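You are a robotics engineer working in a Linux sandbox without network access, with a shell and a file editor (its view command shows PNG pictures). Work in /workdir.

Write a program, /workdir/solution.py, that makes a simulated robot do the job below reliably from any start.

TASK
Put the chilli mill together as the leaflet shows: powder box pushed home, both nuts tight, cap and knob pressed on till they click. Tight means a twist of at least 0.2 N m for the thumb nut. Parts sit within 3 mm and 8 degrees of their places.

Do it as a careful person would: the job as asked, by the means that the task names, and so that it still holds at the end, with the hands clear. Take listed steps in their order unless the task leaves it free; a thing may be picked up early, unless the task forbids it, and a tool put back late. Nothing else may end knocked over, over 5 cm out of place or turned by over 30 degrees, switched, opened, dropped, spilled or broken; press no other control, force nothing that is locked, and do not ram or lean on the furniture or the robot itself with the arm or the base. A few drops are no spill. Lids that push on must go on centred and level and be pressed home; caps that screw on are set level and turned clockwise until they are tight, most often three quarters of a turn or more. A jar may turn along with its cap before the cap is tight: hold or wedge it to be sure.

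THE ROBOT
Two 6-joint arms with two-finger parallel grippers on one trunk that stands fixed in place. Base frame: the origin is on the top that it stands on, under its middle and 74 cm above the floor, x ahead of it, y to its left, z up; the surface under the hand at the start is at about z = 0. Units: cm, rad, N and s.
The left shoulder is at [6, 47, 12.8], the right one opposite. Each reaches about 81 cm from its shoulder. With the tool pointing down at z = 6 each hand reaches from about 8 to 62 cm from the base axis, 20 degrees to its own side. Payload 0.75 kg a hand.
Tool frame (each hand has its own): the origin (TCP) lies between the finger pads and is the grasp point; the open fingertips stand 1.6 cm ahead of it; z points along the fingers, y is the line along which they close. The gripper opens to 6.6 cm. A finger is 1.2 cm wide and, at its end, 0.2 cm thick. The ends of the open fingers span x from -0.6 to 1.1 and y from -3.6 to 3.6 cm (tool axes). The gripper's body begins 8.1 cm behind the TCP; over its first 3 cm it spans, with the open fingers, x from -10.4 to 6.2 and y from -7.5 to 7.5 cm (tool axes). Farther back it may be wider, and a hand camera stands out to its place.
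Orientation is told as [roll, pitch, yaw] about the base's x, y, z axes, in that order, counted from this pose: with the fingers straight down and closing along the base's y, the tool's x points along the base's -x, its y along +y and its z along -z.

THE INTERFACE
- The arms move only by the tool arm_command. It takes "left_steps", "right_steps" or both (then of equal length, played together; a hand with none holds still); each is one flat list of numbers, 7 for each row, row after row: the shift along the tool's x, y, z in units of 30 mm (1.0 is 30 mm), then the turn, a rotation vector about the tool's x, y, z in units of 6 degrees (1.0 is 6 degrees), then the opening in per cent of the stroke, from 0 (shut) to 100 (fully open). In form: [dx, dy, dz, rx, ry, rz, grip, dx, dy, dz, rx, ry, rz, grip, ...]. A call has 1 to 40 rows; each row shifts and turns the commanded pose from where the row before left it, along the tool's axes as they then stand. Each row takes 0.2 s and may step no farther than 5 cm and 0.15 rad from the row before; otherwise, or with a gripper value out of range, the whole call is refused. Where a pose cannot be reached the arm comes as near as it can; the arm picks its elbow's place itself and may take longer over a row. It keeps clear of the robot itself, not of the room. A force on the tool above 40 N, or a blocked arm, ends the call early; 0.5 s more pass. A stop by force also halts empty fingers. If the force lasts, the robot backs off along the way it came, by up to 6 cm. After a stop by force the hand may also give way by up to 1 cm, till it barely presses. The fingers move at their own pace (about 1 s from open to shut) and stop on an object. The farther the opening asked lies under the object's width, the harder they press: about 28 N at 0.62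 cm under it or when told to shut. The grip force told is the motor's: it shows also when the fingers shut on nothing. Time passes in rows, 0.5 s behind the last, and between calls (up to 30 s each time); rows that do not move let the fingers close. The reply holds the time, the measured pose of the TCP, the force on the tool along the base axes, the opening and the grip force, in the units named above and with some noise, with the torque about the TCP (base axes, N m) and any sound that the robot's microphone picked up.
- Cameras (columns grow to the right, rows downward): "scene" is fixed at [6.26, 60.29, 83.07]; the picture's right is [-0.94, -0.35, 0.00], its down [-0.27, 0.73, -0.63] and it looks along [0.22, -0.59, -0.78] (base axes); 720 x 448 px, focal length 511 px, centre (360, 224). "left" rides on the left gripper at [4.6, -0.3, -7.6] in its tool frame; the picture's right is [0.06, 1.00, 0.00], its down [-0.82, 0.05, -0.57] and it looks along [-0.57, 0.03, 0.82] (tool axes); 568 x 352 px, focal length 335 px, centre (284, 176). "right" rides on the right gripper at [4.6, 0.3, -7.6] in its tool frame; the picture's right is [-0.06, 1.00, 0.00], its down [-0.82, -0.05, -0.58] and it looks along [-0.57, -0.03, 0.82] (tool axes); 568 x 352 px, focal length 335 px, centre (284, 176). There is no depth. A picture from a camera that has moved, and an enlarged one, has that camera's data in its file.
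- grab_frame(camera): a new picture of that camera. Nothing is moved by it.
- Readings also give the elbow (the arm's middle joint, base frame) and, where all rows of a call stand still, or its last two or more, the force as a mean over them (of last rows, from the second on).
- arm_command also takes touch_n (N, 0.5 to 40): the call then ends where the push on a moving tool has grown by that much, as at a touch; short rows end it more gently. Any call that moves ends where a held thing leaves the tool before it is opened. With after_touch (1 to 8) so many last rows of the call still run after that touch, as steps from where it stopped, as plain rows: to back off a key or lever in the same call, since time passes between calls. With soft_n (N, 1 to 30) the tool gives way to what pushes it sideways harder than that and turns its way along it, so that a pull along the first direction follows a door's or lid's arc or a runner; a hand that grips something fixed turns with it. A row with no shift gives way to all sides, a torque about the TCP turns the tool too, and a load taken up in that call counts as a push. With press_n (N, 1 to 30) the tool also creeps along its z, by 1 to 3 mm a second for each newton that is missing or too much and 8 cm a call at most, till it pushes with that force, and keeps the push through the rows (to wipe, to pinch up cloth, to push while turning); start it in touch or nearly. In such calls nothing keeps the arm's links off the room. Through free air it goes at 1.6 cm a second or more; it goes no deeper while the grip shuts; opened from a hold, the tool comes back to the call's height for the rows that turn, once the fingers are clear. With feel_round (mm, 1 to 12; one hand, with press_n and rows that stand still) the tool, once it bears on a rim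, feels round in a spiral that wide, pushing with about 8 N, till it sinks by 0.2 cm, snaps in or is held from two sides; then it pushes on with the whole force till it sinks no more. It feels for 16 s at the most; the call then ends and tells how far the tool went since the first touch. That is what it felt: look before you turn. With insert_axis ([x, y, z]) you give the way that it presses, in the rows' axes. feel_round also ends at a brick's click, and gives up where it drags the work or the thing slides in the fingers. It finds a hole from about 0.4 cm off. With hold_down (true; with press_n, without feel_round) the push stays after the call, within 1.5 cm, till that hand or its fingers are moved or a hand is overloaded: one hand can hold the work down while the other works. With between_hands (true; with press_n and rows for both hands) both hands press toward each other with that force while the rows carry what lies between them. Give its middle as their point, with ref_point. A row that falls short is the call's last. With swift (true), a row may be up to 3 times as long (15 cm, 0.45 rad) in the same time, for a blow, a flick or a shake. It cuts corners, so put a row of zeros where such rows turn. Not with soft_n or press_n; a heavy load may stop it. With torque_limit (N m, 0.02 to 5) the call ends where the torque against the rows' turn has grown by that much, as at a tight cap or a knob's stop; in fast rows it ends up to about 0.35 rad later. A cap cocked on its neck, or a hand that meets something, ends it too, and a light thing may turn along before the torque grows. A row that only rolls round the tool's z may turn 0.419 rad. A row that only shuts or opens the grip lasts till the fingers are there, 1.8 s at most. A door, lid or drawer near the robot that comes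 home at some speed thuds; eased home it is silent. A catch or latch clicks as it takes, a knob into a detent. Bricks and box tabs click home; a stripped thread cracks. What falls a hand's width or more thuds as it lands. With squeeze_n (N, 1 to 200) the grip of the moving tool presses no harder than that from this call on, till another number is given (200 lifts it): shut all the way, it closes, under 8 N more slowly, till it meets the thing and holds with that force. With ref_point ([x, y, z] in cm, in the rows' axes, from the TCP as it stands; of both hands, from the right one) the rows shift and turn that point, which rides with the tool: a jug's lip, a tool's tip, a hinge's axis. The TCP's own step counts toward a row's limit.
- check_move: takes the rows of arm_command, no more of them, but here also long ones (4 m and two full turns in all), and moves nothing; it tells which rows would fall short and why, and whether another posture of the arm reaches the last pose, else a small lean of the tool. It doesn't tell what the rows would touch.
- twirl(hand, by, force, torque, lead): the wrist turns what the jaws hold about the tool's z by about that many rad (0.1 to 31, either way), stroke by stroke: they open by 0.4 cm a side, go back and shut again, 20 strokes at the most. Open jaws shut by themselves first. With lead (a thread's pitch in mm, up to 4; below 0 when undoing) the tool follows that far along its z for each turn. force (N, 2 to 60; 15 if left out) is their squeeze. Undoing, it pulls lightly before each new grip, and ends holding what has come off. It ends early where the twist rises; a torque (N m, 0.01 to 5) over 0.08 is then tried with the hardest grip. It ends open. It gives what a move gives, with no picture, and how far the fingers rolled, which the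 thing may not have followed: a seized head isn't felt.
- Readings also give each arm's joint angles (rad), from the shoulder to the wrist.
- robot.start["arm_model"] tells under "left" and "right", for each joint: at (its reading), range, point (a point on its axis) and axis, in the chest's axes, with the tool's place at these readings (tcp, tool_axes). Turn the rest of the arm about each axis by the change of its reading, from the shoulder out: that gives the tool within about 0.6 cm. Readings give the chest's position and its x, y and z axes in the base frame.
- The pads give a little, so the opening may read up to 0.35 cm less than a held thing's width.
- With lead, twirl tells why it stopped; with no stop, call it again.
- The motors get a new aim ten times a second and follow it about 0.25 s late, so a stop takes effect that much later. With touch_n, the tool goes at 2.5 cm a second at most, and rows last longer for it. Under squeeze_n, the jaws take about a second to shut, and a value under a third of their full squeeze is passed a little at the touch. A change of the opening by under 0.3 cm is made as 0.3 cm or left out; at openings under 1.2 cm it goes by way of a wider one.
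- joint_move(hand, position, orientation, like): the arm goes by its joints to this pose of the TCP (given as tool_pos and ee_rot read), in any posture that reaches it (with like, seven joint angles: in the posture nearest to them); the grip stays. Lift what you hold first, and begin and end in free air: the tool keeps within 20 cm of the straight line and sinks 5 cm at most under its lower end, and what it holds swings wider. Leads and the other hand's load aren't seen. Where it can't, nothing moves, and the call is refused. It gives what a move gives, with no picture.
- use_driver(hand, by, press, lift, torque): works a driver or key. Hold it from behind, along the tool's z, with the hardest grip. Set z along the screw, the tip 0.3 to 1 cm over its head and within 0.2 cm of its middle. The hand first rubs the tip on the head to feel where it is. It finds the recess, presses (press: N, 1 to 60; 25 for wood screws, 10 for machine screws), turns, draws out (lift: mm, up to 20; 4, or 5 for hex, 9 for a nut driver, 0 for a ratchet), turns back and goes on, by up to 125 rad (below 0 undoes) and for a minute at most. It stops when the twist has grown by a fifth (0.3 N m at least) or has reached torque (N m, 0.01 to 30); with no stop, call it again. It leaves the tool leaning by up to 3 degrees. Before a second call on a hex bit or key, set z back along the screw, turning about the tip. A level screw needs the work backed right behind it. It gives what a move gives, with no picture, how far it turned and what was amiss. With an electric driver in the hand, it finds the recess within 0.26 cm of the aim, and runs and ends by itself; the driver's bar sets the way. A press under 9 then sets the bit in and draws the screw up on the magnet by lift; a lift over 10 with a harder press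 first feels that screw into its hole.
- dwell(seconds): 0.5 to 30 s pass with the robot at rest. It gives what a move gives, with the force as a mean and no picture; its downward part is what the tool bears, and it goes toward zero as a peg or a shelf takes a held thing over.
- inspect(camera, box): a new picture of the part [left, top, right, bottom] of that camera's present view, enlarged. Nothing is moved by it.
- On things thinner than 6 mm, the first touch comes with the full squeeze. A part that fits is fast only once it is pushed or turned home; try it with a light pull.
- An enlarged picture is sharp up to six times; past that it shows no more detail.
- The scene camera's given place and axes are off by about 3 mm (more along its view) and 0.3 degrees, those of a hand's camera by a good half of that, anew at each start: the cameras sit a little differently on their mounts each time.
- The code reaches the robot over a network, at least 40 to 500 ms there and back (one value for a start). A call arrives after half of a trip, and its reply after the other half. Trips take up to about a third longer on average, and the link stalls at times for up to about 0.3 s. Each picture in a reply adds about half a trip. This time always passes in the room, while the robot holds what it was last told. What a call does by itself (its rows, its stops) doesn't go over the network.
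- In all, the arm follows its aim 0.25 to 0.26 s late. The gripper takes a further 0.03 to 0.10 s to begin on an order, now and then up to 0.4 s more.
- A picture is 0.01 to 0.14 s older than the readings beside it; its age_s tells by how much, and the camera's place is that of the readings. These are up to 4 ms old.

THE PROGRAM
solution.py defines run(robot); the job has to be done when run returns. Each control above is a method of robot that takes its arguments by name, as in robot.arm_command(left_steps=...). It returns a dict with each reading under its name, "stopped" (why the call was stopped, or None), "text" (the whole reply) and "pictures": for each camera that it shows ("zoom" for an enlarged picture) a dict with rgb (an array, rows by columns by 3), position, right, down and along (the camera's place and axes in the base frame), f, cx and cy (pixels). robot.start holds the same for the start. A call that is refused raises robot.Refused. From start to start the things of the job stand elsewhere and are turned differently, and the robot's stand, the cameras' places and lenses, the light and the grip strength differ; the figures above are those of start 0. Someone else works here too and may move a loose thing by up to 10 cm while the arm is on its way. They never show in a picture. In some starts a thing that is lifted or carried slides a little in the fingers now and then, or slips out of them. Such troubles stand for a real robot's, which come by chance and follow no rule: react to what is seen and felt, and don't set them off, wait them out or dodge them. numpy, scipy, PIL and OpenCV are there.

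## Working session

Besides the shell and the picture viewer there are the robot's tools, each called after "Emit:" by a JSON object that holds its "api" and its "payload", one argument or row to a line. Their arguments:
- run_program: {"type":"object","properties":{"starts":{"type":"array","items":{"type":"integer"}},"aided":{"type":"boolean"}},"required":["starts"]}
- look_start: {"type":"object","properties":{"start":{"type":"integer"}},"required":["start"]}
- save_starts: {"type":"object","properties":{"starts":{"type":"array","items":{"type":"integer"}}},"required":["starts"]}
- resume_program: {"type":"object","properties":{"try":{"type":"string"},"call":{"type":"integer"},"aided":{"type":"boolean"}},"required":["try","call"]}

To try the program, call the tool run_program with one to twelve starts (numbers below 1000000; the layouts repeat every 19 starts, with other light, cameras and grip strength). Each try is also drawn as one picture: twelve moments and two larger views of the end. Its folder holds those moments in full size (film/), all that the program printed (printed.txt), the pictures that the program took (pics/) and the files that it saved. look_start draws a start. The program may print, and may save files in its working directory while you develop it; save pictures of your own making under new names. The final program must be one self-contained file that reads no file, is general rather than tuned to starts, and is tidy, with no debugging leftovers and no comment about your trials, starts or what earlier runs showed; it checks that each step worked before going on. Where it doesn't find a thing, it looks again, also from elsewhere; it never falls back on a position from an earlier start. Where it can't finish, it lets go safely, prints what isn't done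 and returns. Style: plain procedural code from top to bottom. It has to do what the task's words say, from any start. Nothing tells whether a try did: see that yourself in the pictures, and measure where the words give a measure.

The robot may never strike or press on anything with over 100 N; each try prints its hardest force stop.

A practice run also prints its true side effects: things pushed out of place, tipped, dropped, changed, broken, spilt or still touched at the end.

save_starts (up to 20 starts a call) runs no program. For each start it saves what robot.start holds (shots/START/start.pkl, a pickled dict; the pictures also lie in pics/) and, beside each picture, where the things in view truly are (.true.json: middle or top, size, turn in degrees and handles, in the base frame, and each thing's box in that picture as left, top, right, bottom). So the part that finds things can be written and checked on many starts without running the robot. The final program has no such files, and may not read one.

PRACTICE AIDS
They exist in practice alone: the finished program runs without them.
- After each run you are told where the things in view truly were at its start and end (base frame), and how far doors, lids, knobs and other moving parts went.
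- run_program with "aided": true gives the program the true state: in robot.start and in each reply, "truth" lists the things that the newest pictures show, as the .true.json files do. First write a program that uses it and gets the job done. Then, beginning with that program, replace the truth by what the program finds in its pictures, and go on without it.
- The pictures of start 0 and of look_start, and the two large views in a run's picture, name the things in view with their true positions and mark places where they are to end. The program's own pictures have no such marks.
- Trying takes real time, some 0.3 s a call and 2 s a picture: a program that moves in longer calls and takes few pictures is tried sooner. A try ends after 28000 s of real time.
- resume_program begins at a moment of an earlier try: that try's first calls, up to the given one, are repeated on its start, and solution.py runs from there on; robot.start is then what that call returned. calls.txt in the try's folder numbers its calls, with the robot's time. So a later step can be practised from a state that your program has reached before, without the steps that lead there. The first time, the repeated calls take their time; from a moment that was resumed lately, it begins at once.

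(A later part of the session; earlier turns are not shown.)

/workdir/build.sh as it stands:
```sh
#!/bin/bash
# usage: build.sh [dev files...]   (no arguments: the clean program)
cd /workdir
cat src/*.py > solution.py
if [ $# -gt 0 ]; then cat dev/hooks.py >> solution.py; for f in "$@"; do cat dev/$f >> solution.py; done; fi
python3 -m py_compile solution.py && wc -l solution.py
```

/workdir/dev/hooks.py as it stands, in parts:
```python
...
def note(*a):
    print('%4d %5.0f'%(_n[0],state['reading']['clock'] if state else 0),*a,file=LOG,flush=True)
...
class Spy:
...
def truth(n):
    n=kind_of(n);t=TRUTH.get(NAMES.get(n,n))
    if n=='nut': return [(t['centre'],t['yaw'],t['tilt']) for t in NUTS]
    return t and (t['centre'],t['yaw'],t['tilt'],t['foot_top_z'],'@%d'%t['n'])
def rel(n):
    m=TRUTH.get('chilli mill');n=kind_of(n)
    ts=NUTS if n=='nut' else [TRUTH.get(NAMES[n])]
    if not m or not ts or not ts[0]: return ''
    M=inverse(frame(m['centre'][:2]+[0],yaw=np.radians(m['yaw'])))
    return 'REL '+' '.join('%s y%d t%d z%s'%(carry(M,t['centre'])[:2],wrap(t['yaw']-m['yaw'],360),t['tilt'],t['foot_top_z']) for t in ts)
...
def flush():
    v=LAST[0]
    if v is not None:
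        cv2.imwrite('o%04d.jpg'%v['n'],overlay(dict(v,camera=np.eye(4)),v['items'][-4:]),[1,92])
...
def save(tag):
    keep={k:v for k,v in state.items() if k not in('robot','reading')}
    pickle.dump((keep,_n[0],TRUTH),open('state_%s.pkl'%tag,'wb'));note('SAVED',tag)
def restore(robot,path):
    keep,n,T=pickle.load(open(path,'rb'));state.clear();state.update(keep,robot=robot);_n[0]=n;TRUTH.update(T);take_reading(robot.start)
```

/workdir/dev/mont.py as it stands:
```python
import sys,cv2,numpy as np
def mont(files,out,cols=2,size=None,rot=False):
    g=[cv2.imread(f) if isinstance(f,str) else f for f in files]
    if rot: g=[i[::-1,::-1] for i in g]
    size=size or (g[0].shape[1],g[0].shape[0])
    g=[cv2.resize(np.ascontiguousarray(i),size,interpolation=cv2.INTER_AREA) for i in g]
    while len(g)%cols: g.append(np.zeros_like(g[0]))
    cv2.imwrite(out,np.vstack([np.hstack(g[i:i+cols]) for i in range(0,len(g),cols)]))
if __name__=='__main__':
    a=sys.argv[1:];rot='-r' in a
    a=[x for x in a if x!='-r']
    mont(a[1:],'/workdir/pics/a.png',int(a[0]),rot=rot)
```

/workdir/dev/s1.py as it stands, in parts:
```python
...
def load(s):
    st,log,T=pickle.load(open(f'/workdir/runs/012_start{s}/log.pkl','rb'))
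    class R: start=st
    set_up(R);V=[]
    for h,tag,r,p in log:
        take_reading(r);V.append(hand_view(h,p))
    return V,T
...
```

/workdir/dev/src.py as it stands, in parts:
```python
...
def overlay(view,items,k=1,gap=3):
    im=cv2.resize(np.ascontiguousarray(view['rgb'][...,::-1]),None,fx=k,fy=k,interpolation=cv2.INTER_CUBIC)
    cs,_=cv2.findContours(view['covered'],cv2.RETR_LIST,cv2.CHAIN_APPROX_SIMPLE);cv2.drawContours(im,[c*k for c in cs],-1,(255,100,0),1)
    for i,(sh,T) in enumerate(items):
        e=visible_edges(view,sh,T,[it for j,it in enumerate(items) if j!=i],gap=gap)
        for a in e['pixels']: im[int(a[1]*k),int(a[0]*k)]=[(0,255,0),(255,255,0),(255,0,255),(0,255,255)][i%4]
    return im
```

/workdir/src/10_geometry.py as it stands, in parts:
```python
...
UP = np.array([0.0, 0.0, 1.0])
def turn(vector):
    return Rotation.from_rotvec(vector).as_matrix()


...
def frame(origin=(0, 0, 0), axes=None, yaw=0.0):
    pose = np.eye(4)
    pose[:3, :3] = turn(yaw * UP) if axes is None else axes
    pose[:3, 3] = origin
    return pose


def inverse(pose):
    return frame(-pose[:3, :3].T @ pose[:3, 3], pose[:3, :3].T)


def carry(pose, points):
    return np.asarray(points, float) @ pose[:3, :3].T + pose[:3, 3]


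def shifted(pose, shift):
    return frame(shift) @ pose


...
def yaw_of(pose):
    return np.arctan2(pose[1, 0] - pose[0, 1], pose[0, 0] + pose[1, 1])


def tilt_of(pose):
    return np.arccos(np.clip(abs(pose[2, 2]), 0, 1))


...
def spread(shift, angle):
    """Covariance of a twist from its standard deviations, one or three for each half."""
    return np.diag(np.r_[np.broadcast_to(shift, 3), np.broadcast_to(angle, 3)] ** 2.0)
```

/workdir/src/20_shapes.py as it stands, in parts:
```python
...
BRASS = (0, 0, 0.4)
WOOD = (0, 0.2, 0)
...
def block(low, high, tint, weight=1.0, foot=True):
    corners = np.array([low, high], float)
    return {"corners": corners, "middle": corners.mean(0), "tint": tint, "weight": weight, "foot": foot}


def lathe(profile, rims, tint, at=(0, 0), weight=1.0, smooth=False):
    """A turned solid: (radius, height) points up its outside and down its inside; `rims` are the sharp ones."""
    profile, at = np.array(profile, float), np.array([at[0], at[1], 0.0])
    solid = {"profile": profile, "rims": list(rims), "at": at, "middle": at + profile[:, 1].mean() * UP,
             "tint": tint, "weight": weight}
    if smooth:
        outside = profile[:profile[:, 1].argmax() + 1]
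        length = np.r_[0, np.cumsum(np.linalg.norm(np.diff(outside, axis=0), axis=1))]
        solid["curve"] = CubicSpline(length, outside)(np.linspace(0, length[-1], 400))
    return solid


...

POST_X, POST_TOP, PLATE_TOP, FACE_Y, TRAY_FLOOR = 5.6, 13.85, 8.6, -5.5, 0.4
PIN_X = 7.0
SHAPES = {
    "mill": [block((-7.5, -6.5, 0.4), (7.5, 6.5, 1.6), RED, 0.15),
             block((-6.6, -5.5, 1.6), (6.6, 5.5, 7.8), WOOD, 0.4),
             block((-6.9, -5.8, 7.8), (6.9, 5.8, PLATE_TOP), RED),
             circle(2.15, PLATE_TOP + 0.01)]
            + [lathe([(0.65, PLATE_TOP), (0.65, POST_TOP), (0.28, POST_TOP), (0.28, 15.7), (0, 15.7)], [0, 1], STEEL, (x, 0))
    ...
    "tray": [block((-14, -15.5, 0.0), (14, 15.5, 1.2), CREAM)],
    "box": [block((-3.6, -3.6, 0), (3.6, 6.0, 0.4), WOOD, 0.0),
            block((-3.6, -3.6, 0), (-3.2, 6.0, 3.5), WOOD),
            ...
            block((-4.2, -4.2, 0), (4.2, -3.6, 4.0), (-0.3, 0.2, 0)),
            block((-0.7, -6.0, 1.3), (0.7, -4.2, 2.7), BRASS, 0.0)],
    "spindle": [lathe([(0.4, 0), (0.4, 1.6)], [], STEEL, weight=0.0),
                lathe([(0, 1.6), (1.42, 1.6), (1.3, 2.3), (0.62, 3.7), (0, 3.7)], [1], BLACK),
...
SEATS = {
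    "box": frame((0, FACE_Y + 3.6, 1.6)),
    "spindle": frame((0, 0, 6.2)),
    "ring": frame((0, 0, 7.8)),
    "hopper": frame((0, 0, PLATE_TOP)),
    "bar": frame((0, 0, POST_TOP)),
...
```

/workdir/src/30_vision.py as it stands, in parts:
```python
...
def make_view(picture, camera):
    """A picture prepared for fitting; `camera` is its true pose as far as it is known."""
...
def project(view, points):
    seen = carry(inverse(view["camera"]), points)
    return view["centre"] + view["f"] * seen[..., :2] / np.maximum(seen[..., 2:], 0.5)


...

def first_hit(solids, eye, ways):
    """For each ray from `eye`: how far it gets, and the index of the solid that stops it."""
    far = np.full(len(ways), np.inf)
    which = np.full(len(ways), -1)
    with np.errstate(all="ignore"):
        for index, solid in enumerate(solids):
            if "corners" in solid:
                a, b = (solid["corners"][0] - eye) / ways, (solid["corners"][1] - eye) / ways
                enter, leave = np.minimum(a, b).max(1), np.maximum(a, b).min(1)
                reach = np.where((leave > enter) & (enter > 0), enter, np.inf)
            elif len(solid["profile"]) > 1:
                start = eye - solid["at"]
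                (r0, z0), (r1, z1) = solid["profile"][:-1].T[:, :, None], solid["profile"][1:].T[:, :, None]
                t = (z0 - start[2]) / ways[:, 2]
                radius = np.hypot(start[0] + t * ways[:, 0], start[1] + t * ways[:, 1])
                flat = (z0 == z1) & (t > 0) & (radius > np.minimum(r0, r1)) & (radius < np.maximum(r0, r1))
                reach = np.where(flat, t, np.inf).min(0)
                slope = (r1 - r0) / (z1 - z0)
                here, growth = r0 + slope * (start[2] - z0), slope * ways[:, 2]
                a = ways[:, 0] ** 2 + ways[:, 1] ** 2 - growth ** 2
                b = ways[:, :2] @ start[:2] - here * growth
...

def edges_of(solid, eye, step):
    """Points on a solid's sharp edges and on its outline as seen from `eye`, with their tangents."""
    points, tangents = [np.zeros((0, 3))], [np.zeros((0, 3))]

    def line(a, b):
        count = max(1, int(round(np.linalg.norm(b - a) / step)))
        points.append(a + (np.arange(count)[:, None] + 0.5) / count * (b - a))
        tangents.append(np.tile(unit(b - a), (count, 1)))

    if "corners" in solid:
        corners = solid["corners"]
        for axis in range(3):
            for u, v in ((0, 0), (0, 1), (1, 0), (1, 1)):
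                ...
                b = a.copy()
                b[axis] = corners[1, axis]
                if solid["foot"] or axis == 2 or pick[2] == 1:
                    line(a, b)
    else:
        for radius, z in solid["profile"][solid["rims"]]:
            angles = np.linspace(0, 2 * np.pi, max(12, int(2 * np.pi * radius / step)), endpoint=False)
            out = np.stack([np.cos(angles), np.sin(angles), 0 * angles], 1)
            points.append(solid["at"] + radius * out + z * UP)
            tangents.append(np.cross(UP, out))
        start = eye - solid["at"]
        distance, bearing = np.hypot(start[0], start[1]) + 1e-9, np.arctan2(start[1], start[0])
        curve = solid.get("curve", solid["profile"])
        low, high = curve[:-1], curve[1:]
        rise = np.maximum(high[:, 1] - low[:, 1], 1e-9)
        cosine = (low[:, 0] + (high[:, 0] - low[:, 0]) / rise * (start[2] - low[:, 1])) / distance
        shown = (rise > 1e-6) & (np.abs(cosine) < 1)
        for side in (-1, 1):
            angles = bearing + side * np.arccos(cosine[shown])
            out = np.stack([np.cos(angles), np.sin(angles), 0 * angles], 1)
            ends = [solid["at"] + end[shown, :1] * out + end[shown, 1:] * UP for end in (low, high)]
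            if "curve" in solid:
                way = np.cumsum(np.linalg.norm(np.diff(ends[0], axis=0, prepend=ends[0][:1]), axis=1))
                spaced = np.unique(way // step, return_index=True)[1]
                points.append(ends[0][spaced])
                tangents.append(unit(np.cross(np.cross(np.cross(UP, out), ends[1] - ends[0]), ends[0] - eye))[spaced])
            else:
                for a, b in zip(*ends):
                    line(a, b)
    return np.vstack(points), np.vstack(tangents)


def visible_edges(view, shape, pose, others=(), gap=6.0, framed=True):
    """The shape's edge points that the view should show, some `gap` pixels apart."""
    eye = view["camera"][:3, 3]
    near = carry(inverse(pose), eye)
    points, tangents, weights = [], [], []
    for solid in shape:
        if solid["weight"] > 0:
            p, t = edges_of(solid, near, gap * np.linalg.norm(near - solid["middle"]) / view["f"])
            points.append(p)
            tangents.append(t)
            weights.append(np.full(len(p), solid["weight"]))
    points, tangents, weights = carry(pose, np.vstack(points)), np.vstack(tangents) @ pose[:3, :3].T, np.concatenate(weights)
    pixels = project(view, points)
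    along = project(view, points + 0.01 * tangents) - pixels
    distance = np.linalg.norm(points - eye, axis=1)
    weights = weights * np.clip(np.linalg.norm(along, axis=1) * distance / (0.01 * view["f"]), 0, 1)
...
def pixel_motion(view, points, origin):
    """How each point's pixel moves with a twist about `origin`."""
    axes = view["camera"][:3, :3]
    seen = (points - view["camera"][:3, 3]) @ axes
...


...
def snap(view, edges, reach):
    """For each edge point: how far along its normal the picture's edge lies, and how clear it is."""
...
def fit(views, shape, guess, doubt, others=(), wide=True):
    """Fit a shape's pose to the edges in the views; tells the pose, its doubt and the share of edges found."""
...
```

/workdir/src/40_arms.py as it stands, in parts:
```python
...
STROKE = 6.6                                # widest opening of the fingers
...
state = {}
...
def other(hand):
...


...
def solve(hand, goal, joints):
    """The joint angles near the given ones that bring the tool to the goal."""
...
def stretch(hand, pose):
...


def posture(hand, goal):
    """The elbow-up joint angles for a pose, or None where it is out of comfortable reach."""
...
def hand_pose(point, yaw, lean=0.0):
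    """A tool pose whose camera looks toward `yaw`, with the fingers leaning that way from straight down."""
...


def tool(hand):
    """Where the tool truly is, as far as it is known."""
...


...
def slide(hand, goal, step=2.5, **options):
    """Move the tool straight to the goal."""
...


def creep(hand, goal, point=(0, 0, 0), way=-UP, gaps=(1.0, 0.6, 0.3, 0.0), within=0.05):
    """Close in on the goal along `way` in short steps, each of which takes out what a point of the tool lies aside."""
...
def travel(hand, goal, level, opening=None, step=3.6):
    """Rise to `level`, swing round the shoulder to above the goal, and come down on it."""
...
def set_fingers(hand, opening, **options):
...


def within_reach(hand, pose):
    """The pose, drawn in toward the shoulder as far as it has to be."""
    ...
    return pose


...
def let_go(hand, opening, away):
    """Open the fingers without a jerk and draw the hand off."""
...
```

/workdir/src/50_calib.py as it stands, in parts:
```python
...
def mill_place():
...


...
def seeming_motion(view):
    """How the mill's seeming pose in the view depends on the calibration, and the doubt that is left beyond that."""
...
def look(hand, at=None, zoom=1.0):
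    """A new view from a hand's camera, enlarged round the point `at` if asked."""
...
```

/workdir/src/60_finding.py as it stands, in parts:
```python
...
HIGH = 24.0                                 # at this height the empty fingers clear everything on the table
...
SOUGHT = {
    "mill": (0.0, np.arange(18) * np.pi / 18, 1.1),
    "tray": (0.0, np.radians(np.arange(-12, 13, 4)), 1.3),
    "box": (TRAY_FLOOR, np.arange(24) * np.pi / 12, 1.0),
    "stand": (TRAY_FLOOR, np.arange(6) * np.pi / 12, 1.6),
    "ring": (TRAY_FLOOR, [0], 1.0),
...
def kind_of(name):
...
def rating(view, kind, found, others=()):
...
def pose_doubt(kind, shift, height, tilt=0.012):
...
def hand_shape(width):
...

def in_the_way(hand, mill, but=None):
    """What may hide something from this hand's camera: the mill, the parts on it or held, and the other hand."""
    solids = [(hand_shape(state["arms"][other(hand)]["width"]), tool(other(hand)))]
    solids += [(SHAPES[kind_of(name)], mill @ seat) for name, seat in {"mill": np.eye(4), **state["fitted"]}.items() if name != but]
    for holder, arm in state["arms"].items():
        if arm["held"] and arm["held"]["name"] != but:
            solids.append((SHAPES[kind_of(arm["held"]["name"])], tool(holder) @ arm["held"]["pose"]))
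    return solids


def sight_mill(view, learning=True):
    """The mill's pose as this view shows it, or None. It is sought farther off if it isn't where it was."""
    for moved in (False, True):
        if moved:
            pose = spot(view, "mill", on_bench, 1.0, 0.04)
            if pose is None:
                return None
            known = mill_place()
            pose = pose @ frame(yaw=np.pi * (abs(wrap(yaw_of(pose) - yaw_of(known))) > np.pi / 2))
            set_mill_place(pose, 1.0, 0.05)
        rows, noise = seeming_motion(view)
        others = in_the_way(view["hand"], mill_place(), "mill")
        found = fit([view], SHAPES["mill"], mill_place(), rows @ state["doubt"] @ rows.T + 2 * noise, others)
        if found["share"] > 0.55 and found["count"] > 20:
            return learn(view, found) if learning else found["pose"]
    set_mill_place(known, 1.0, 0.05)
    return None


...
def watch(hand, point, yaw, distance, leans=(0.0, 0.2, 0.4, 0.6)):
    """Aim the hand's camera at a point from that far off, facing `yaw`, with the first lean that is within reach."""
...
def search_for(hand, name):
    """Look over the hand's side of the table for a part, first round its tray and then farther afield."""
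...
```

```bash
cd /workdir; cat dev/hooks.py dev/t1.py dev/last.sh dev/ov.py; ls runs; ls start0/pics; nproc; free -g
```

```text
# ================= development hooks =================
import pickle, time, traceback, os
np.set_printoptions(precision=2,suppress=True,linewidth=200)
LOG=open('log.txt','a'); _t0=time.time(); _n=[0]
def note(*a):
    print('%4d %5.0f'%(_n[0],state['reading']['clock'] if state else 0),*a,file=LOG,flush=True)
def show(T):
    if T is None: return 'None'
    if T[2,2]<0: return '<%.2f %.2f %.2f y%.1f t%.1f>'%(*T[:3,3],np.degrees(np.arctan2(-T[0,1],T[1,1])),np.degrees(tilt_of(T)))
    return '(%.2f %.2f %.2f y%.1f t%.1f)'%(*T[:3,3],np.degrees(yaw_of(T)),np.degrees(tilt_of(T)))
def overlay(view,items,gap=4):
    im=np.ascontiguousarray(view['rgb'][...,::-1]).copy()
    cs,_=cv2.findContours(view['covered'],cv2.RETR_LIST,cv2.CHAIN_APPROX_SIMPLE);cv2.drawContours(im,cs,-1,(255,100,0),1)
    for i,(sh,T,oth) in enumerate(items):
        e=visible_edges(view,sh,T,oth,gap=gap)
        for a in e['pixels']: im[int(a[1]),int(a[0])]=[(0,255,0),(255,255,0),(255,0,255),(0,255,255)][i%4]
    return im
TRUTH={};NUTS=[]
NAMES={'mill':'chilli mill','box':'powder box','spindle':'burr spindle','ring':'ring burr','hopper':'brass hopper','bar':'red bridge bar','nut':'thumb nut','spacer':'white spacer','crank':'black crank','cap':'domed cap','knob':'wooden crank knob','stand':'burr spindle'}
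class Spy:
    def __init__(s,r): s.r=r; s.start=r.start; s.Refused=r.Refused; s.keep(r.start)
    def keep(s,o):
        n=[t for t in o.get('truth',[]) if t['name']=='thumb nut']
        if n: NUTS[:]=n
        for t in o.get('truth',[]): TRUTH[t['name']]=dict(t,n=_n[0])
    def __getattr__(s,k):
        def f(**a):
            _n[0]+=1
            o=getattr(s.r,k)(**a); s.keep(o)
            ex=[l[:170].replace('the commanded pose','cp').replace('the force on the tool','force') for l in o['text'].split('\n') if l and not l.startswith(('clock','left_','right_','chest','taken','left joints','right joints','stops so far')) and 'times; it has' not in l]
            if o['stopped'] or ex: note('   !',k,{x:(np.round(y,2).tolist() if not isinstance(y,str) else y) for x,y in a.items() if 'steps' not in x},ex or o['stopped'])
            return o
        return f
def truth(n):
    n=kind_of(n);t=TRUTH.get(NAMES.get(n,n))
    if n=='nut': return [(t['centre'],t['yaw'],t['tilt']) for t in NUTS]
    return t and (t['centre'],t['yaw'],t['tilt'],t['foot_top_z'],'@%d'%t['n'])
def rel(n):
    m=TRUTH.get('chilli mill');n=kind_of(n)
    ts=NUTS if n=='nut' else [TRUTH.get(NAMES[n])]
    if not m or not ts or not ts[0]: return ''
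    M=inverse(frame(m['centre'][:2]+[0],yaw=np.radians(m['yaw'])))
    return 'REL '+' '.join('%s y%d t%d z%s'%(carry(M,t['centre'])[:2],wrap(t['yaw']-m['yaw'],360),t['tilt'],t['foot_top_z']) for t in ts)
_fit=fit;_hv=hand_view;LAST=[None]
def flush():
    v=LAST[0]
    if v is not None:
        cv2.imwrite('o%04d.jpg'%v['n'],overlay(dict(v,camera=np.eye(4)),v['items'][-4:]),[1,92])
def hand_view(h,p):
    flush();v=_hv(h,p);v['n']=_n[0];v['items']=[];LAST[0]=v
    pickle.dump(({k:v[k] for k in ('camera','tool','hand','white','covered')},{k:p[k] for k in ('rgb','f','cx','cy')},dict(TRUTH),state['arms'][h]['held'],dict(state['fitted']),mill_place(),state['arms'][h]['width']),open('v%04d.pkl'%_n[0],'wb'))
    return v
def fit(views,shape,guess,doubt,others=(),wide=True):
    f=_fit(views,shape,guess,doubt,others,wide);v=views[0];C=inverse(v['camera'])
    v['items']=[i for i in v['items'] if i[0] is not shape]+[(shape,C@f['pose'],[(s,C@T) for s,T in others])]
    f['moved']=twist_between(guess,f['pose']);v['last']=f
    return f
_sm=sight_mill
def sight_mill(view,learning=True):
    p=_sm(view,learning);f=view.get('last')
    note('  mill',view['hand'][0],'%.2f %d'%(f['share'],f['count']),f['moved'][:3],show(p),TRUTH and truth('mill')[:2] if 'chilli mill' in TRUTH else '',*([] if learning else [state['reading'][view['hand']+k] for k in ('_force','_moment','_width')]))
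    return p
def save(tag):
    keep={k:v for k,v in state.items() if k not in('robot','reading')}
    pickle.dump((keep,_n[0],TRUTH),open('state_%s.pkl'%tag,'wb'));note('SAVED',tag)
def restore(robot,path):
    keep,n,T=pickle.load(open(path,'rb'));state.clear();state.update(keep,robot=robot);_n[0]=n;TRUTH.update(T);take_reading(robot.start)
def run(robot):
    robot=Spy(robot);restore(robot,'/workdir/runs/013_start29/state_mill.pkl')
    try:
        h='left';P=search_for(h,'box');note(show(P),truth('box'))
        grip=hand_pose((0,-5.5,2),np.pi/2,.55)@frame((-.1,0,-.6))
        for k in (.55,.45,.35): note(k,posture(h,P@hand_pose((0,-5.5,2),np.pi/2,k)))
        travel(h,P@grip@frame((0,0,-5)),18);v=look(h);f=fit([v],SHAPES['box'],P,pose_doubt('box',.5,.3));note(show(f['pose']),f['share'])
        P=f['pose']
        watch(h,carry(P,(0,-5,2)),-1.5,16);v=look(h);f=fit([v],SHAPES['box'],P,pose_doubt('box',.5,.3));note(show(f['pose']),f['share'])
        v=look(h,carry(P,(0,-5,2)),2.5);f=fit([v],SHAPES['box'],f['pose'],pose_doubt('box',.05,.05));note(show(f['pose']),f['share'])
    except Exception: note(traceback.format_exc())
    flush()
#!/bin/bash
# last.sh [n runs] : print the logs
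cd /workdir; for d in $(ls -d runs/* | tail -${1:-1}); do echo $d; cut -c1-${2:-220} $d/log.txt; done
import sys,glob,os
from mont import mont
# ov.py [run] n1 n2 ... : montage of overlays
a=sys.argv[1:];d=sorted(glob.glob('/workdir/runs/*'))[-1]
if a and '_' in a[0]: d='/workdir/runs/'+a.pop(0)
fs=[d+'/o%04d.jpg'%int(x) for x in a] if a else sorted(glob.glob(d+'/o*.jpg'))[-9:]
print([os.path.basename(f) for f in fs]);mont(fs,'/workdir/pics/a.png',3 if len(fs)>4 else 2,rot=True)
002_start16
003_start7
004_start13
004_start15
004_start7
004_start9
005_start7
006_start10
007_start18
008_start18
009_start18
010_start18
011_start18
012_start19
012_start21
012_start26
012_start29
012_start30
012_start32
012_start34
013_start26
013_start29
014_start29
000_left.json
000_left.png
000_right.json
000_right.png
000_scene.json
000_scene.png
2
               total        used        free      shared  buff/cache   available
Mem:               3           0           3           0           0           3
Swap:              0           0           0
```

View /workdir/pics/a.png

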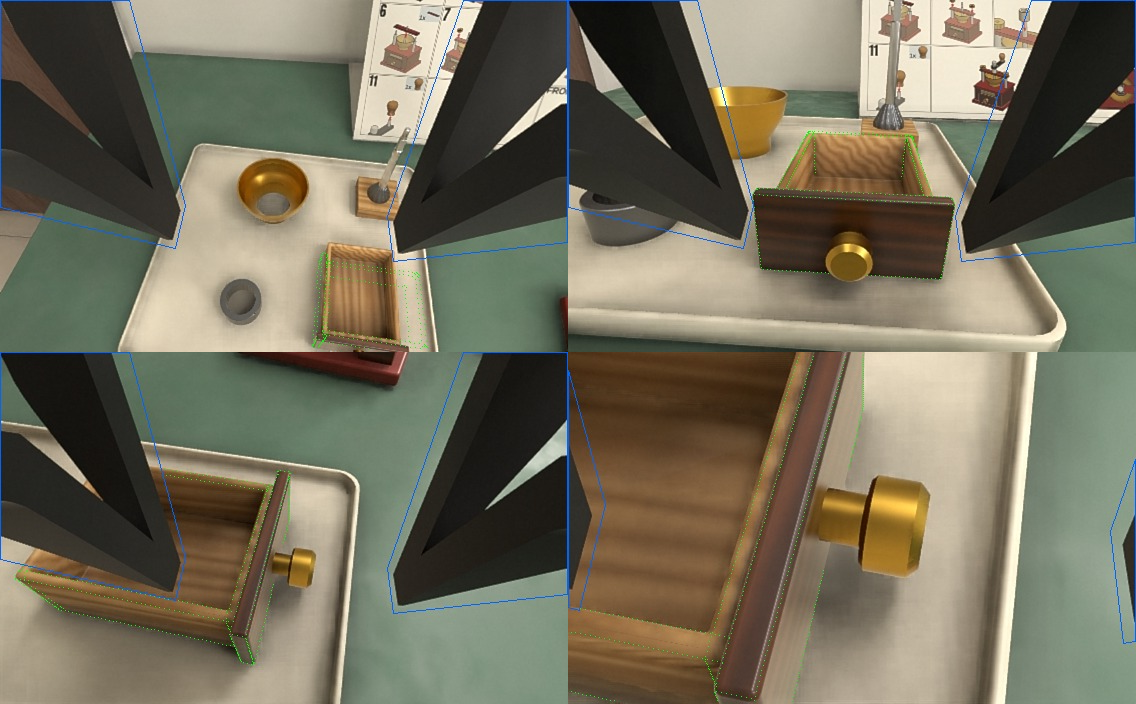

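View /workdir/start0/pics/000_scene.png

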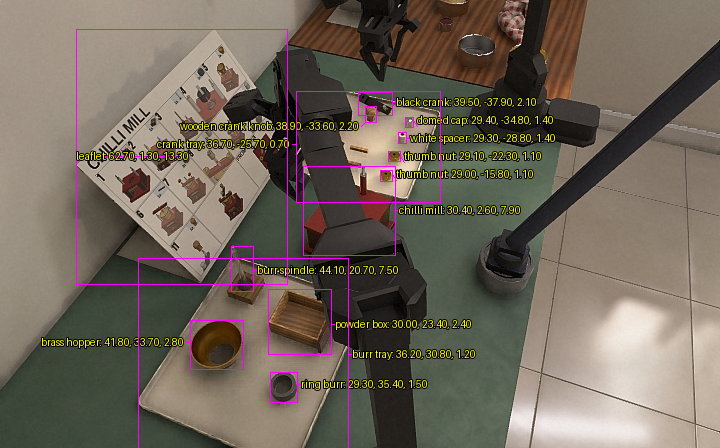

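```bash
cd /workdir; cat dev/src.py; cat runs/014_start29/log.txt; python3 - <<'E'
import json,glob
for s in range(19):
    d={}
    for f in glob.glob(f'shots/{s}/pics/*.true.json'):
        j=json.load(open(f))
        L=j if isinstance(j,list) else j.get('things',j)
        for t in L: d.setdefault(t['name'],t)
    if s==0: print(json.dumps(d['burr spindle']),json.dumps(d['powder box']),json.dumps(d['chilli mill']))
    print(s,' '.join('%s:%s/%s'%(n.split()[-1][:5],d[n]['yaw'],d[n]['tilt']) for n in ('burr tray','burr spindle','powder box','crank tray','red bridge bar','black crank') if n in d), [d[n]['centre'] for n in ('black crank','wooden crank knob','red bridge bar') if n in d])
E
```

```text
import glob,pickle,sys
for _f in sorted(glob.glob('/workdir/src/*.py')): exec(compile(open(_f).read(),_f,'exec'))
np.set_printoptions(precision=2,suppress=True,linewidth=200)
np.seterr(all='ignore')
from mont import mont
def campose(p): return frame(p['position'],square_up(np.stack([p['right'],p['down'],p['along']],1)))
def overlay(view,items,k=1,gap=3):
    im=cv2.resize(np.ascontiguousarray(view['rgb'][...,::-1]),None,fx=k,fy=k,interpolation=cv2.INTER_CUBIC)
    cs,_=cv2.findContours(view['covered'],cv2.RETR_LIST,cv2.CHAIN_APPROX_SIMPLE);cv2.drawContours(im,[c*k for c in cs],-1,(255,100,0),1)
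    for i,(sh,T) in enumerate(items):
        e=visible_edges(view,sh,T,[it for j,it in enumerate(items) if j!=i],gap=gap)
        for a in e['pixels']: im[int(a[1]*k),int(a[0]*k)]=[(0,255,0),(255,255,0),(255,0,255),(0,255,255)][i%4]
    return im
  71   106 (24.68 30.28 0.12 y-93.6 t0.8) ([24.2, 30.3, 2.4], -93.0, 0, [0.4, 4.4], '@71')
  71   106 0.55 [ 1.38 -0.27  2.77 -0.89  0.69  2.04]
  71   106 0.45 [ 1.28 -0.29  2.74 -0.71  0.65  1.78]
  71   106 0.35 [ 1.18 -0.3   2.7  -0.52  0.64  1.52]
  73   110 (24.97 30.44 0.43 y-93.7 t1.3) 0.6234977944743291
  75   116 (24.70 30.39 0.32 y-93.8 t0.6) 0.664139741096226
  76   116 (24.68 30.38 0.32 y-93.7 t0.8) 0.5647320860567714
{"name": "burr spindle", "centre": [44.1, 20.7, 7.5], "size": [2.9, 2.9, 13.4], "yaw": -91.0, "tilt": 0, "foot_top_z": [0.8, 14.2], "box": [231, 246, 253, 291]} {"name": "powder box", "centre": [30.0, 23.4, 2.4], "size": [8.4, 12.0, 4.0], "yaw": -91.0, "tilt": 0, "foot_top_z": [0.4, 4.4], "box": [268, 289, 331, 354]} {"name": "chilli mill", "centre": [30.4, 2.6, 7.9], "size": [15.0, 13.0, 15.7], "yaw": 81.0, "tilt": 0, "foot_top_z": [0.0, 15.7], "box": [303, 166, 395, 255]}
0 tray:-91.0/0 spind:-91.0/0 box:-91.0/0 tray:-89.0/0 bar:-89.0/0 crank:162.0/32 [[39.5, -37.9, 2.1], [38.9, -33.6, 2.2], [45.1, -20.5, 1.6]]
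1 tray:-89.0/0 spind:-89.0/0 box:-89.0/0 tray:-89.0/0 bar:-89.0/0 crank:-89.0/0 [[32.7, -20.9, 2.6], [33.9, -35.0, 2.2], [40.3, -21.9, 1.6]]
2 tray:-87.0/0 spind:-87.0/0 box:-87.0/0 tray:-89.0/0 bar:-89.0/0 crank:-52.0/19 [[51.7, -30.4, 2.4], [38.7, -41.1, 2.2], [45.0, -28.0, 1.6]]
3 tray:-90.0/0 spind:-90.0/0 box:-90.0/0 tray:-90.0/0 bar:-90.0/0 crank:30.0/26 [[32.9, -25.5, 2.1], [33.5, -34.0, 2.2], [40.0, -21.0, 1.6]]
4 tray:-88.0/0 spind:-88.0/0 box:-88.0/0 tray:-92.0/0 bar:-92.0/0 crank:-165.0/7 [[46.7, -37.6, 2.3], [38.4, -37.5, 2.2], [45.4, -24.7, 1.6]]
5 tray:-92.0/0 spind:-92.0/0 box:-92.0/0 tray:-90.0/0 bar:-90.0/0 crank:-86.0/7 [[40.8, -36.9, 2.3], [33.5, -34.0, 2.2], [40.0, -21.0, 1.6]]
6 tray:-89.0/0 spind:-89.0/0 box:-89.0/0 tray:-89.0/0 bar:-89.0/0 crank:142.0/12 [[36.4, -17.1, 2.5], [39.1, -27.6, 2.2], [45.3, -14.5, 1.6]]
7 tray:-90.0/0 spind:-90.0/0 box:-90.0/0 tray:-90.0/0 bar:-90.0/0 crank:1.0/9 [[48.3, -46.5, 2.5], [38.5, -44.0, 2.2], [45.0, -31.0, 1.6]]
8 tray:-90.0/0 spind:-90.0/0 box:-90.0/0 tray:-90.0/0 bar:-90.0/0 crank:-121.0/17 [[34.2, -41.9, 2.6], [34.0, -33.5, 2.2], [40.5, -20.5, 1.6]]
9 tray:-91.0/0 spind:-91.0/0 box:-91.0/0 tray:-92.0/0 bar:-92.0/0 crank:97.0/0 [[40.8, -36.9, 1.8], [33.0, -36.0, 2.2], [40.0, -23.2, 1.6]]
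10 tray:-94.0/0 spind:-94.0/0 box:-94.0/0 tray:-90.0/0 bar:-90.0/0 crank:171.0/0 [[40.4, -34.4, 1.8], [33.5, -29.0, 2.2], [40.0, -16.0, 1.6]]
11 tray:-89.0/0 spind:-89.0/0 box:-89.0/0 tray:-90.0/0 bar:-90.0/0 crank:-71.0/0 [[42.6, -44.0, 1.8], [33.5, -44.0, 2.2], [40.0, -31.0, 1.6]]
12 tray:-90.0/0 spind:-90.0/0 box:-90.0/0 tray:-92.0/0 bar:-92.0/0 crank:-92.0/0 [[37.7, -21.6, 2.6], [38.2, -35.6, 2.2], [45.1, -22.9, 1.6]]
13 tray:-93.0/0 spind:-93.0/0 box:-93.0/0 tray:-87.0/0 bar:-87.0/0 crank:72.0/8 [[31.2, -18.4, 2.4], [33.8, -27.9, 2.2], [39.7, -14.6, 1.6]]
14 tray:-92.0/0 spind:-92.0/0 box:-92.0/0 tray:-90.0/0 bar:-90.0/0 crank:-110.0/13 [[35.0, -43.3, 2.4], [33.5, -34.0, 2.2], [40.0, -21.0, 1.6]]
15 tray:-91.0/0 spind:-91.0/0 box:-91.0/0 tray:-90.0/0 bar:-90.0/0 crank:1.0/0 [[30.9, -44.8, 1.8], [38.5, -39.0, 2.2], [45.0, -26.0, 1.6]]
16 tray:-88.0/0 spind:-88.0/0 box:-88.0/0 tray:-89.0/0 bar:-89.0/0 crank:-52.0/0 [[36.0, -26.8, 2.6], [38.4, -37.5, 2.2], [44.6, -24.4, 1.6]]
17 tray:-90.0/0 spind:-90.0/0 box:-90.0/0 tray:-88.0/0 bar:-88.0/0 crank:-54.0/9 [[46.5, -47.8, 2.4], [38.7, -43.5, 2.2], [44.8, -30.3, 1.6]]
18 tray:-88.0/0 spind:-88.0/0 box:-88.0/0 tray:-89.0/0 bar:-89.0/0 crank:-136.0/0 [[40.0, -43.2, 2.8], [33.7, -35.6, 2.2], [39.9, -22.4, 1.6]]
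```

```bash
cd /workdir; python3 - <<'E'
import re
p='src/30_vision.py';s=open(p).read()
s=s.replace('''def first_hit(solids, eye, ways):
    """For each ray from `eye`: how far it gets, and the index of the solid that stops it."""
    far = np.full(len(ways), np.inf)
    which = np.full(len(ways), -1)
    with np.errstate(all="ignore"):
        for index, solid in enumerate(solids):
''','''def first_hit(solids, origin, directions):
    """For each ray from `origin`: how far it gets, and the index of the solid that stops it."""
    far = np.full(len(directions), np.inf)
    which = np.full(len(directions), -1)
    with np.errstate(all="ignore"):
        for index, solid in enumerate(solids):
            eye, ways = carry(inverse(solid["place"]), origin), directions @ solid["place"][:3, :3]
''')
s=s.replace('''                start = eye - solid["at"]
                (r0, z0)''','''                (r0, z0)''')
a=s.index('(r0, z0)');b=s.index('def edges_of')
s=s[:a]+s[a:b].replace('start[','eye[')+s[b:]
s=s.replace('''    points, tangents = [np.zeros((0, 3))], [np.zeros((0, 3))]
''','''    points, tangents = [np.zeros((0, 3))], [np.zeros((0, 3))]
    eye = carry(inverse(solid["place"]), eye)
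''')
s=s.replace('points.append(solid["at"] + radius * out + z * UP)','points.append(radius * out + z * UP)')
s=s.replace('''        start = eye - solid["at"]
        distance, bearing = np.hypot(start[0], start[1]) + 1e-9, np.arctan2(start[1], start[0])''','''        distance, bearing = np.hypot(eye[0], eye[1]) + 1e-9, np.arctan2(eye[1], eye[0])''')
s=s.replace('rise * (start[2] - low[:, 1])','rise * (eye[2] - low[:, 1])')
s=s.replace('ends = [solid["at"] + end[shown, :1]','ends = [end[shown, :1]')
s=s.replace('    return np.vstack(points), np.vstack(tangents)\n','    return carry(solid["place"], np.vstack(points)), np.vstack(tangents) @ solid["place"][:3, :3].T\n')
s=s.replace('np.linalg.norm(near - solid["middle"])','np.linalg.norm(near - carry(solid["place"], solid["middle"]))')
open(p,'w').write(s)
p='src/20_shapes.py';s=open(p).read()
s=s.replace('''"middle": corners.mean(0), "tint"''','''"place": np.eye(4), "middle": corners.mean(0), "tint"''')
s=s.replace('''    profile, at = np.array(profile, float), np.array([at[0], at[1], 0.0])
    solid = {"profile": profile, "rims": list(rims), "at": at, "middle": at + profile[:, 1].mean() * UP,
''','''    profile = np.array(profile, float)
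    solid = {"profile": profile, "rims": list(rims), "place": frame((*at, 0)), "middle": profile[:, 1].mean() * UP,
''')
s=s.replace('''POST_X, POST_TOP,''','''def placed(shape, pose):
    return [dict(solid, place=pose @ solid["place"]) for solid in shape]


POST_X, POST_TOP,''',1)
s=s.replace('''            block((-0.7, -6.0, 1.3), (0.7, -4.2, 2.7), BRASS, 0.0)],''','''            *placed([lathe([(0.38, 0), (0.38, 0.8), (0.7, 0.85), (0.7, 1.62), (0.55, 1.78), (0, 1.78)], [3], BRASS, weight=0.5)],
                    frame((0, -4.2, 2.0), turn([np.pi / 2, 0, 0])))],''')
open(p,'w').write(s)
E
grep -n '"at"' src/*.py
cat >> dev/src.py <<'E'
def lv(run,n):
    import glob
    d=glob.glob('/workdir/runs/%s*'%run)[0]
    k,p,T,held,fitted,M,w=pickle.load(open('%s/v%04d.pkl'%(d,n),'rb'))
    v=make_view(p,k['camera']);v.update(k,truth=T,held=held,fitted=fitted,mill=M,width=w);return v
def show(T):
    return '(%.2f %.2f %.2f y%.1f t%.1f)'%(*T[:3,3],np.degrees(yaw_of(T)),np.degrees(tilt_of(T)))
E
cd dev; cat mont.py; cat > s5.py <<'E'
from src import *
ims=[]
for n,P in ((73,frame((24.97,30.44,.43),yaw=np.radians(-93.7))),(76,frame((24.68,30.38,.32),yaw=np.radians(-93.7)))):
    v=lv('014',n);f=fit([v],SHAPES['box'],P,pose_doubt('box',.2,.2));print(show(f['pose']),f['share'])
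    ims.append(overlay(v,[(SHAPES['box'],f['pose'])]))
st=pickle.load(open('/workdir/shots/0/start.pkl','rb'));print(np.array(st['arm_model']['left']['range']))
cv2.imwrite('/workdir/pics/a.png',np.hstack([i[::-1,::-1] for i in ims]))
E
python3 s5.py; ls ../runs/013_start29/film
```

```text
src/40_arms.py:30:            "zero": np.array(model["at"])[JOINTS], "range": np.array(model["range"])[JOINTS], "points": points,
import sys,cv2,numpy as np
def mont(files,out,cols=2,size=None,rot=False):
    g=[cv2.imread(f) if isinstance(f,str) else f for f in files]
    if rot: g=[i[::-1,::-1] for i in g]
    size=size or (g[0].shape[1],g[0].shape[0])
    g=[cv2.resize(np.ascontiguousarray(i),size,interpolation=cv2.INTER_AREA) for i in g]
    while len(g)%cols: g.append(np.zeros_like(g[0]))
    cv2.imwrite(out,np.vstack([np.hstack(g[i:i+cols]) for i in range(0,len(g),cols)]))
if __name__=='__main__':
    a=sys.argv[1:];rot='-r' in a
    a=[x for x in a if x!='-r']
    mont(a[1:],'/workdir/pics/a.png',int(a[0]),rot=rot)
(24.97 30.45 0.43 y-93.6 t1.4) 0.6156517997813933
(24.68 30.37 0.28 y-93.7 t0.8) 0.5163180059365012
[[-3.05  3.05]
 [-1.82  1.22]
 [ 0.    0.  ]
 [ 0.03  3.11]
 [-3.05  3.05]
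 [-1.83  2.2 ]
 [-3.05  3.05]]
00_0s.png
01_13s.png
02_18s.png
03_31s.png
04_37s.png
05_48s.png
06_55s.png
07_68s.png
08_74s.png
09_87s.png
10_94s.png
11_100s.png
```

View /workdir/pics/a.png

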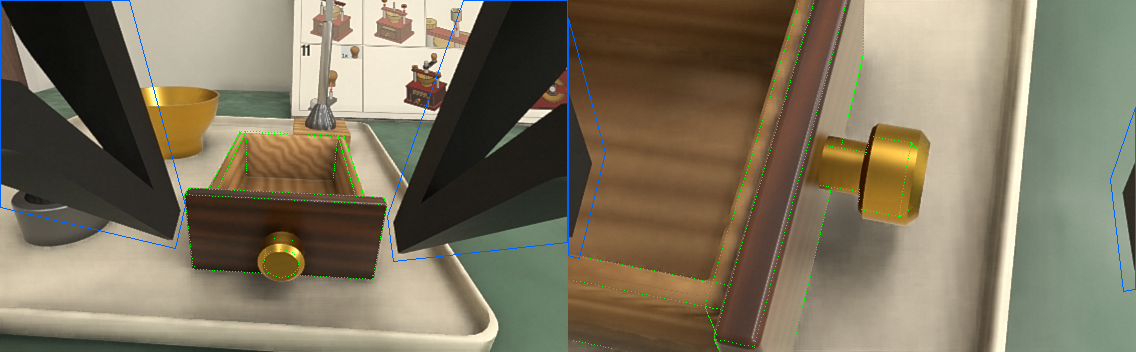

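View /workdir/runs/013_start29/film/11_100s.png

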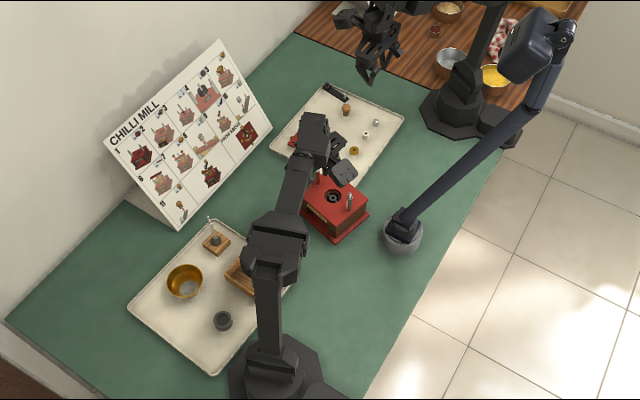

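```bash
cd /workdir/dev; cat >> src.py <<'E'
def refine(make,p0,vp,doubt,rounds=4,prior=.15):
    """fit shape parameters p (dict) over views [(view,pose,others)]"""
    p=dict(p0);keys=list(p);vp=[list(x) for x in vp]
    for r in range(rounds):
        N=np.eye(len(keys))/prior**2;b=-N@np.array([p[k]-p0[k] for k in keys]);sh=make(p);shares=[]
        for x in vp:
            v,P=x[0],x[1];oth=x[2] if len(x)>2 else ()
            f=fit([v],sh,P,doubt,oth,wide=False);P=x[1]=f['pose'];shares.append(f['share'])
            e=visible_edges(v,sh,P,oth,gap=3);miss,cl=snap(v,e,5 if r<2 else 3)
            A=np.einsum('ni,nij->nj',e['normals'],pixel_motion(v,e['points'],P[:3,3]));B=[]
            near=carry(inverse(P),v['camera'][:3,3]);loc=carry(inverse(P),e['points'])
            from scipy.spatial import cKDTree
            def cloud(s): 
                q=[edges_of(so,near,.01) for so in s if so['weight']>0];return np.vstack([a for a,_ in q]),np.vstack([a for _,a in q])
            for k in keys:
                c,t=cloud(make({**p,k:p[k]+.02}));i=cKDTree(c).query(loc)[1];d=c[i]-loc;d-=t[i]*(d*t[i]).sum(1)[:,None]
                B.append(((project(v,carry(P,loc+d))-e['pixels'])*e['normals']).sum(1)/.02)
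            B=np.array(B).T;w=e['weights']*cl/(1+(miss/(2.5 if r<2 else 1))**2)**2
            H=np.linalg.inv(A.T@(w[:,None]*A)+np.linalg.inv(doubt));AB=A.T@(w[:,None]*B)
            N+=B.T@(w[:,None]*B)-AB.T@H@AB;b+=B.T@(w*miss)-AB.T@H@(A.T@(w*miss))
        d=np.linalg.solve(N,b)
        for k,x in zip(keys,d): p[k]+=x
    sd=np.sqrt(np.diag(np.linalg.inv(N)))
    print(' '.join('%s=%.3f(%.3f)'%(k,p[k],s) for k,s in zip(keys,sd)),np.array(shares))
    return p,vp
E
cat > s5.py <<'E'
from src import *
def mk(p):
    w,b,h,t,f,ph=p['w'],p['b'],p['h'],p['t'],p['f'],p['ph']
    return [block((-w,f,0),(w,b,.4),WOOD,0),block((-w,f,0),(-w+t,b,h),WOOD),block((w-t,f,0),(w,b,h),WOOD),block((-w,b-t,0),(w,b,h),WOOD),
      block((-w,f,0),(w,f+t,h),WOOD,.3),block((-4.2,-4.2,0),(4.2,f,ph),(-.3,.2,0)),
      *placed([lathe([(p['sr'],0),(p['sr'],p['s']),(p['kr'],p['s']+.1),(p['kr'],p['l']-.2),(p['kr']-.2,p['l']),(0,p['l'])],[3,4],BRASS)],frame((0,-4.2,p['kz']),turn([np.pi/2,0,0])))]
vp=[(lv('014',n),P) for n,P in ((73,frame((24.97,30.44,.43),yaw=np.radians(-93.7))),(75,frame((24.7,30.39,.32),yaw=np.radians(-93.7))),(76,frame((24.68,30.38,.32),yaw=np.radians(-93.7))))]
p,vp=refine(mk,dict(w=3.6,b=6,h=3.5,t=.4,f=-3.6,ph=4,sr=.45,s=.8,kr=.85,l=2,kz=2),vp,pose_doubt('box',.2,.2),6)
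mont([overlay(v,[(mk(p),P)]) for v,P in vp],'/workdir/pics/a.png',3,rot=True)
for v,P in vp: print(show(P))
E
python3 s5.py
```

```text
w=3.618(0.006) b=5.846(0.037) h=3.452(0.016) t=0.433(0.005) f=-3.532(0.003) ph=3.916(0.013) sr=0.481(0.004) s=0.815(0.008) kr=0.879(0.003) l=1.913(0.006) kz=2.102(0.016) [0.7  0.72 0.73]
(24.93 30.46 0.44 y-93.7 t0.8)
(24.68 30.38 0.33 y-93.7 t0.5)
(24.67 30.39 0.45 y-93.7 t0.6)
```

```bash
cd /workdir; python3 - <<'E'
p='src/20_shapes.py';s=open(p).read()
a=s.index('    "box": [block');b=s.index('    "spindle": [')
s=s[:a]+'''    "box": [block((-3.6, -3.6, 0), (3.6, 5.8, 0.4), WOOD, 0.0),
            block((-3.6, -3.6, 0), (-3.2, 5.8, 3.5), WOOD),
            block((3.2, -3.6, 0), (3.6, 5.8, 3.5), WOOD),
            block((-3.6, 5.4, 0), (3.6, 5.8, 3.5), WOOD),
            block((-3.6, -3.6, 0), (3.6, -3.15, 3.5), WOOD, 0.3),
            block((-4.2, -4.2, 0), (4.2, -3.55, 3.97), (-0.3, 0.2, 0)),
            *placed([lathe([(0.48, 0), (0.48, 0.8), (0.89, 0.9), (0.89, 1.75), (0.7, 1.95), (0, 1.95)], [3, 4], BRASS)],
                    frame((0, -4.2, 2.05), turn([np.pi / 2, 0, 0])))],
'''+s[b:]
open(p,'w').write(s)

p='src/60_finding.py';s=open(p).read()
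a=s.index('def in_the_way');b=s.index('def sight_mill')
s=s[:a]+'''def built(but=None):
    """The mill with the parts that are on it, as one shape."""
    return SHAPES["mill"] + [solid for name, seat in state["fitted"].items() if name != but
                             for solid in placed(SHAPES[kind_of(name)], seat)]


def in_the_way(hand, but=None):
    """What may hide something from this hand's camera: the other hand, and the parts that are held."""
    solids = [(hand_shape(state["arms"][other(hand)]["width"]), tool(other(hand)))]
    for holder, arm in state["arms"].items():
        if arm["held"] and arm["held"]["name"] != but:
            solids.append((SHAPES[kind_of(arm["held"]["name"])], tool(holder) @ arm["held"]["pose"]))
    return solids


def fit_mill(view):
    rows, noise = seeming_motion(view)
    return fit([view], built(), mill_place(), rows @ state["doubt"] @ rows.T + 2 * noise, in_the_way(view["hand"]))


'''+s[b:]
s=s.replace('''        rows, noise = seeming_motion(view)
        others = in_the_way(view["hand"], mill_place(), "mill")
        found = fit([view], SHAPES["mill"], mill_place(), rows @ state["doubt"] @ rows.T + 2 * noise, others)
''','''        found = fit_mill(view)
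''')
open(p,'w').write(s)
E
cat > src/70_taking.py <<'E'
# ---------------------------------------------------------------- taking parts

def along(pose, distance):
    return pose @ frame((0, 0, distance))


def strain(hand, poses):
    """How awkward it is for the arm to take up these poses."""
    cost = 0.0
    for pose in poses:
        joints = posture(hand, pose)
        if joints is None:
            return np.inf
        cost += max(0, stretch(hand, pose) - 54) ** 2 / 10 + 0.3 * joints[3] ** 2 + 0.1 * joints[5] ** 2
    return cost


def seen_at(view, kind, guess, shift, height):
    """The part's pose if the view shows it near the guess, else None."""
    found = fit([view], SHAPES[kind], guess, pose_doubt(kind, shift, height))
    return found["pose"] if rating(view, kind, found) > 0.8 * SOUGHT[kind][2] else None


def grasp(hand, name, pose, grip, width, squeeze):
    """Close in on a part by sight and shut the fingers on it; tells whether it is in the hand."""
    kind = kind_of(name)
    travel(hand, within_reach(hand, along(pose @ grip, -7)), HIGH - 4, opening=STROKE)
    pose = seen_at(look(hand), kind, pose, 0.6, 0.3)
    if pose is None:
        return False
    slide(hand, along(pose @ grip, -3.2))
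    pose = seen_at(look(hand), kind, pose, 0.25, 0.25)
    if pose is None:
        return False
    set_fingers(hand, min(width + 1.6, STROKE))
    creep(hand, pose @ grip, way=(pose @ grip)[:3, 2], gaps=(2.0, 1.2, 0.6, 0.25, 0.0))
    if -0.45 < set_fingers(hand, 0, squeeze_n=squeeze) - width < 0.25:
        state["arms"][hand]["held"] = {"name": name, "pose": inverse(grip)}
        return True
    let_go(hand, min(width + 1.6, STROKE), -5 * tool(hand)[:3, 2])
    return False


def held_pose(hand):
    return tool(hand) @ state["arms"][hand]["held"]["pose"]


def tool_for(hand, pose):
    """Where the tool has to be for the held part to have this pose."""
    return pose @ inverse(state["arms"][hand]["held"]["pose"])


def anchored(view):
    """The view with its camera set so that it shows the mill just where that is taken to be, or None."""
    found = fit_mill(view)
    if found["share"] < 0.45 or found["count"] < 20:
        return None
    view["camera"] = mill_place() @ inverse(found["pose"]) @ view["camera"]
    return view
E
cat > dev/t1.py <<'E'
def run(robot):
    robot=Spy(robot);restore(robot,'/workdir/runs/013_start29/state_mill.pkl')
    try:
        h='left';P=search_for(h,'box');note(show(P),truth('box'))
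        grip=hand_pose((0,-5.55,2.05),np.pi/2,.5)@frame((-.25,0,-.55))
        ok=grasp(h,'box',P,grip,1.8,200);note(ok,state['arms'][h]['width'],show(held_pose(h)))
        look(h)
        slide(h,shifted(tool(h),4*UP),1.0)
        v=look(h);f=fit([v],SHAPES['box'],held_pose(h),spread(.15,.1));note(show(held_pose(h)),show(f['pose']),f['share'],truth('box'))
        seat=mill_place()@SEATS['box'];out=-seat[:3,1]
        hover=shifted(seat,11*out+.8*UP)
        travel(h,tool_for(h,hover),9)
        note(watch('right',carry(hover,(0,0,2)),np.radians(125),28,(0,.15,.3)))
        for o in ('left','right'):
            v=anchored(look(o))
            if v:
                f=fit([v],SHAPES['box'],held_pose(h),spread(.2,.1),[(built(),mill_place())]+in_the_way(o,'box'));note(o,show(inverse(seat)@held_pose(h)),show(inverse(seat)@f['pose']),f['share'],rel('box'))
        save('a')
    except Exception: note(traceback.format_exc())
    flush()
E
./build.sh t1.py
```

```text
1336 solution.py
```

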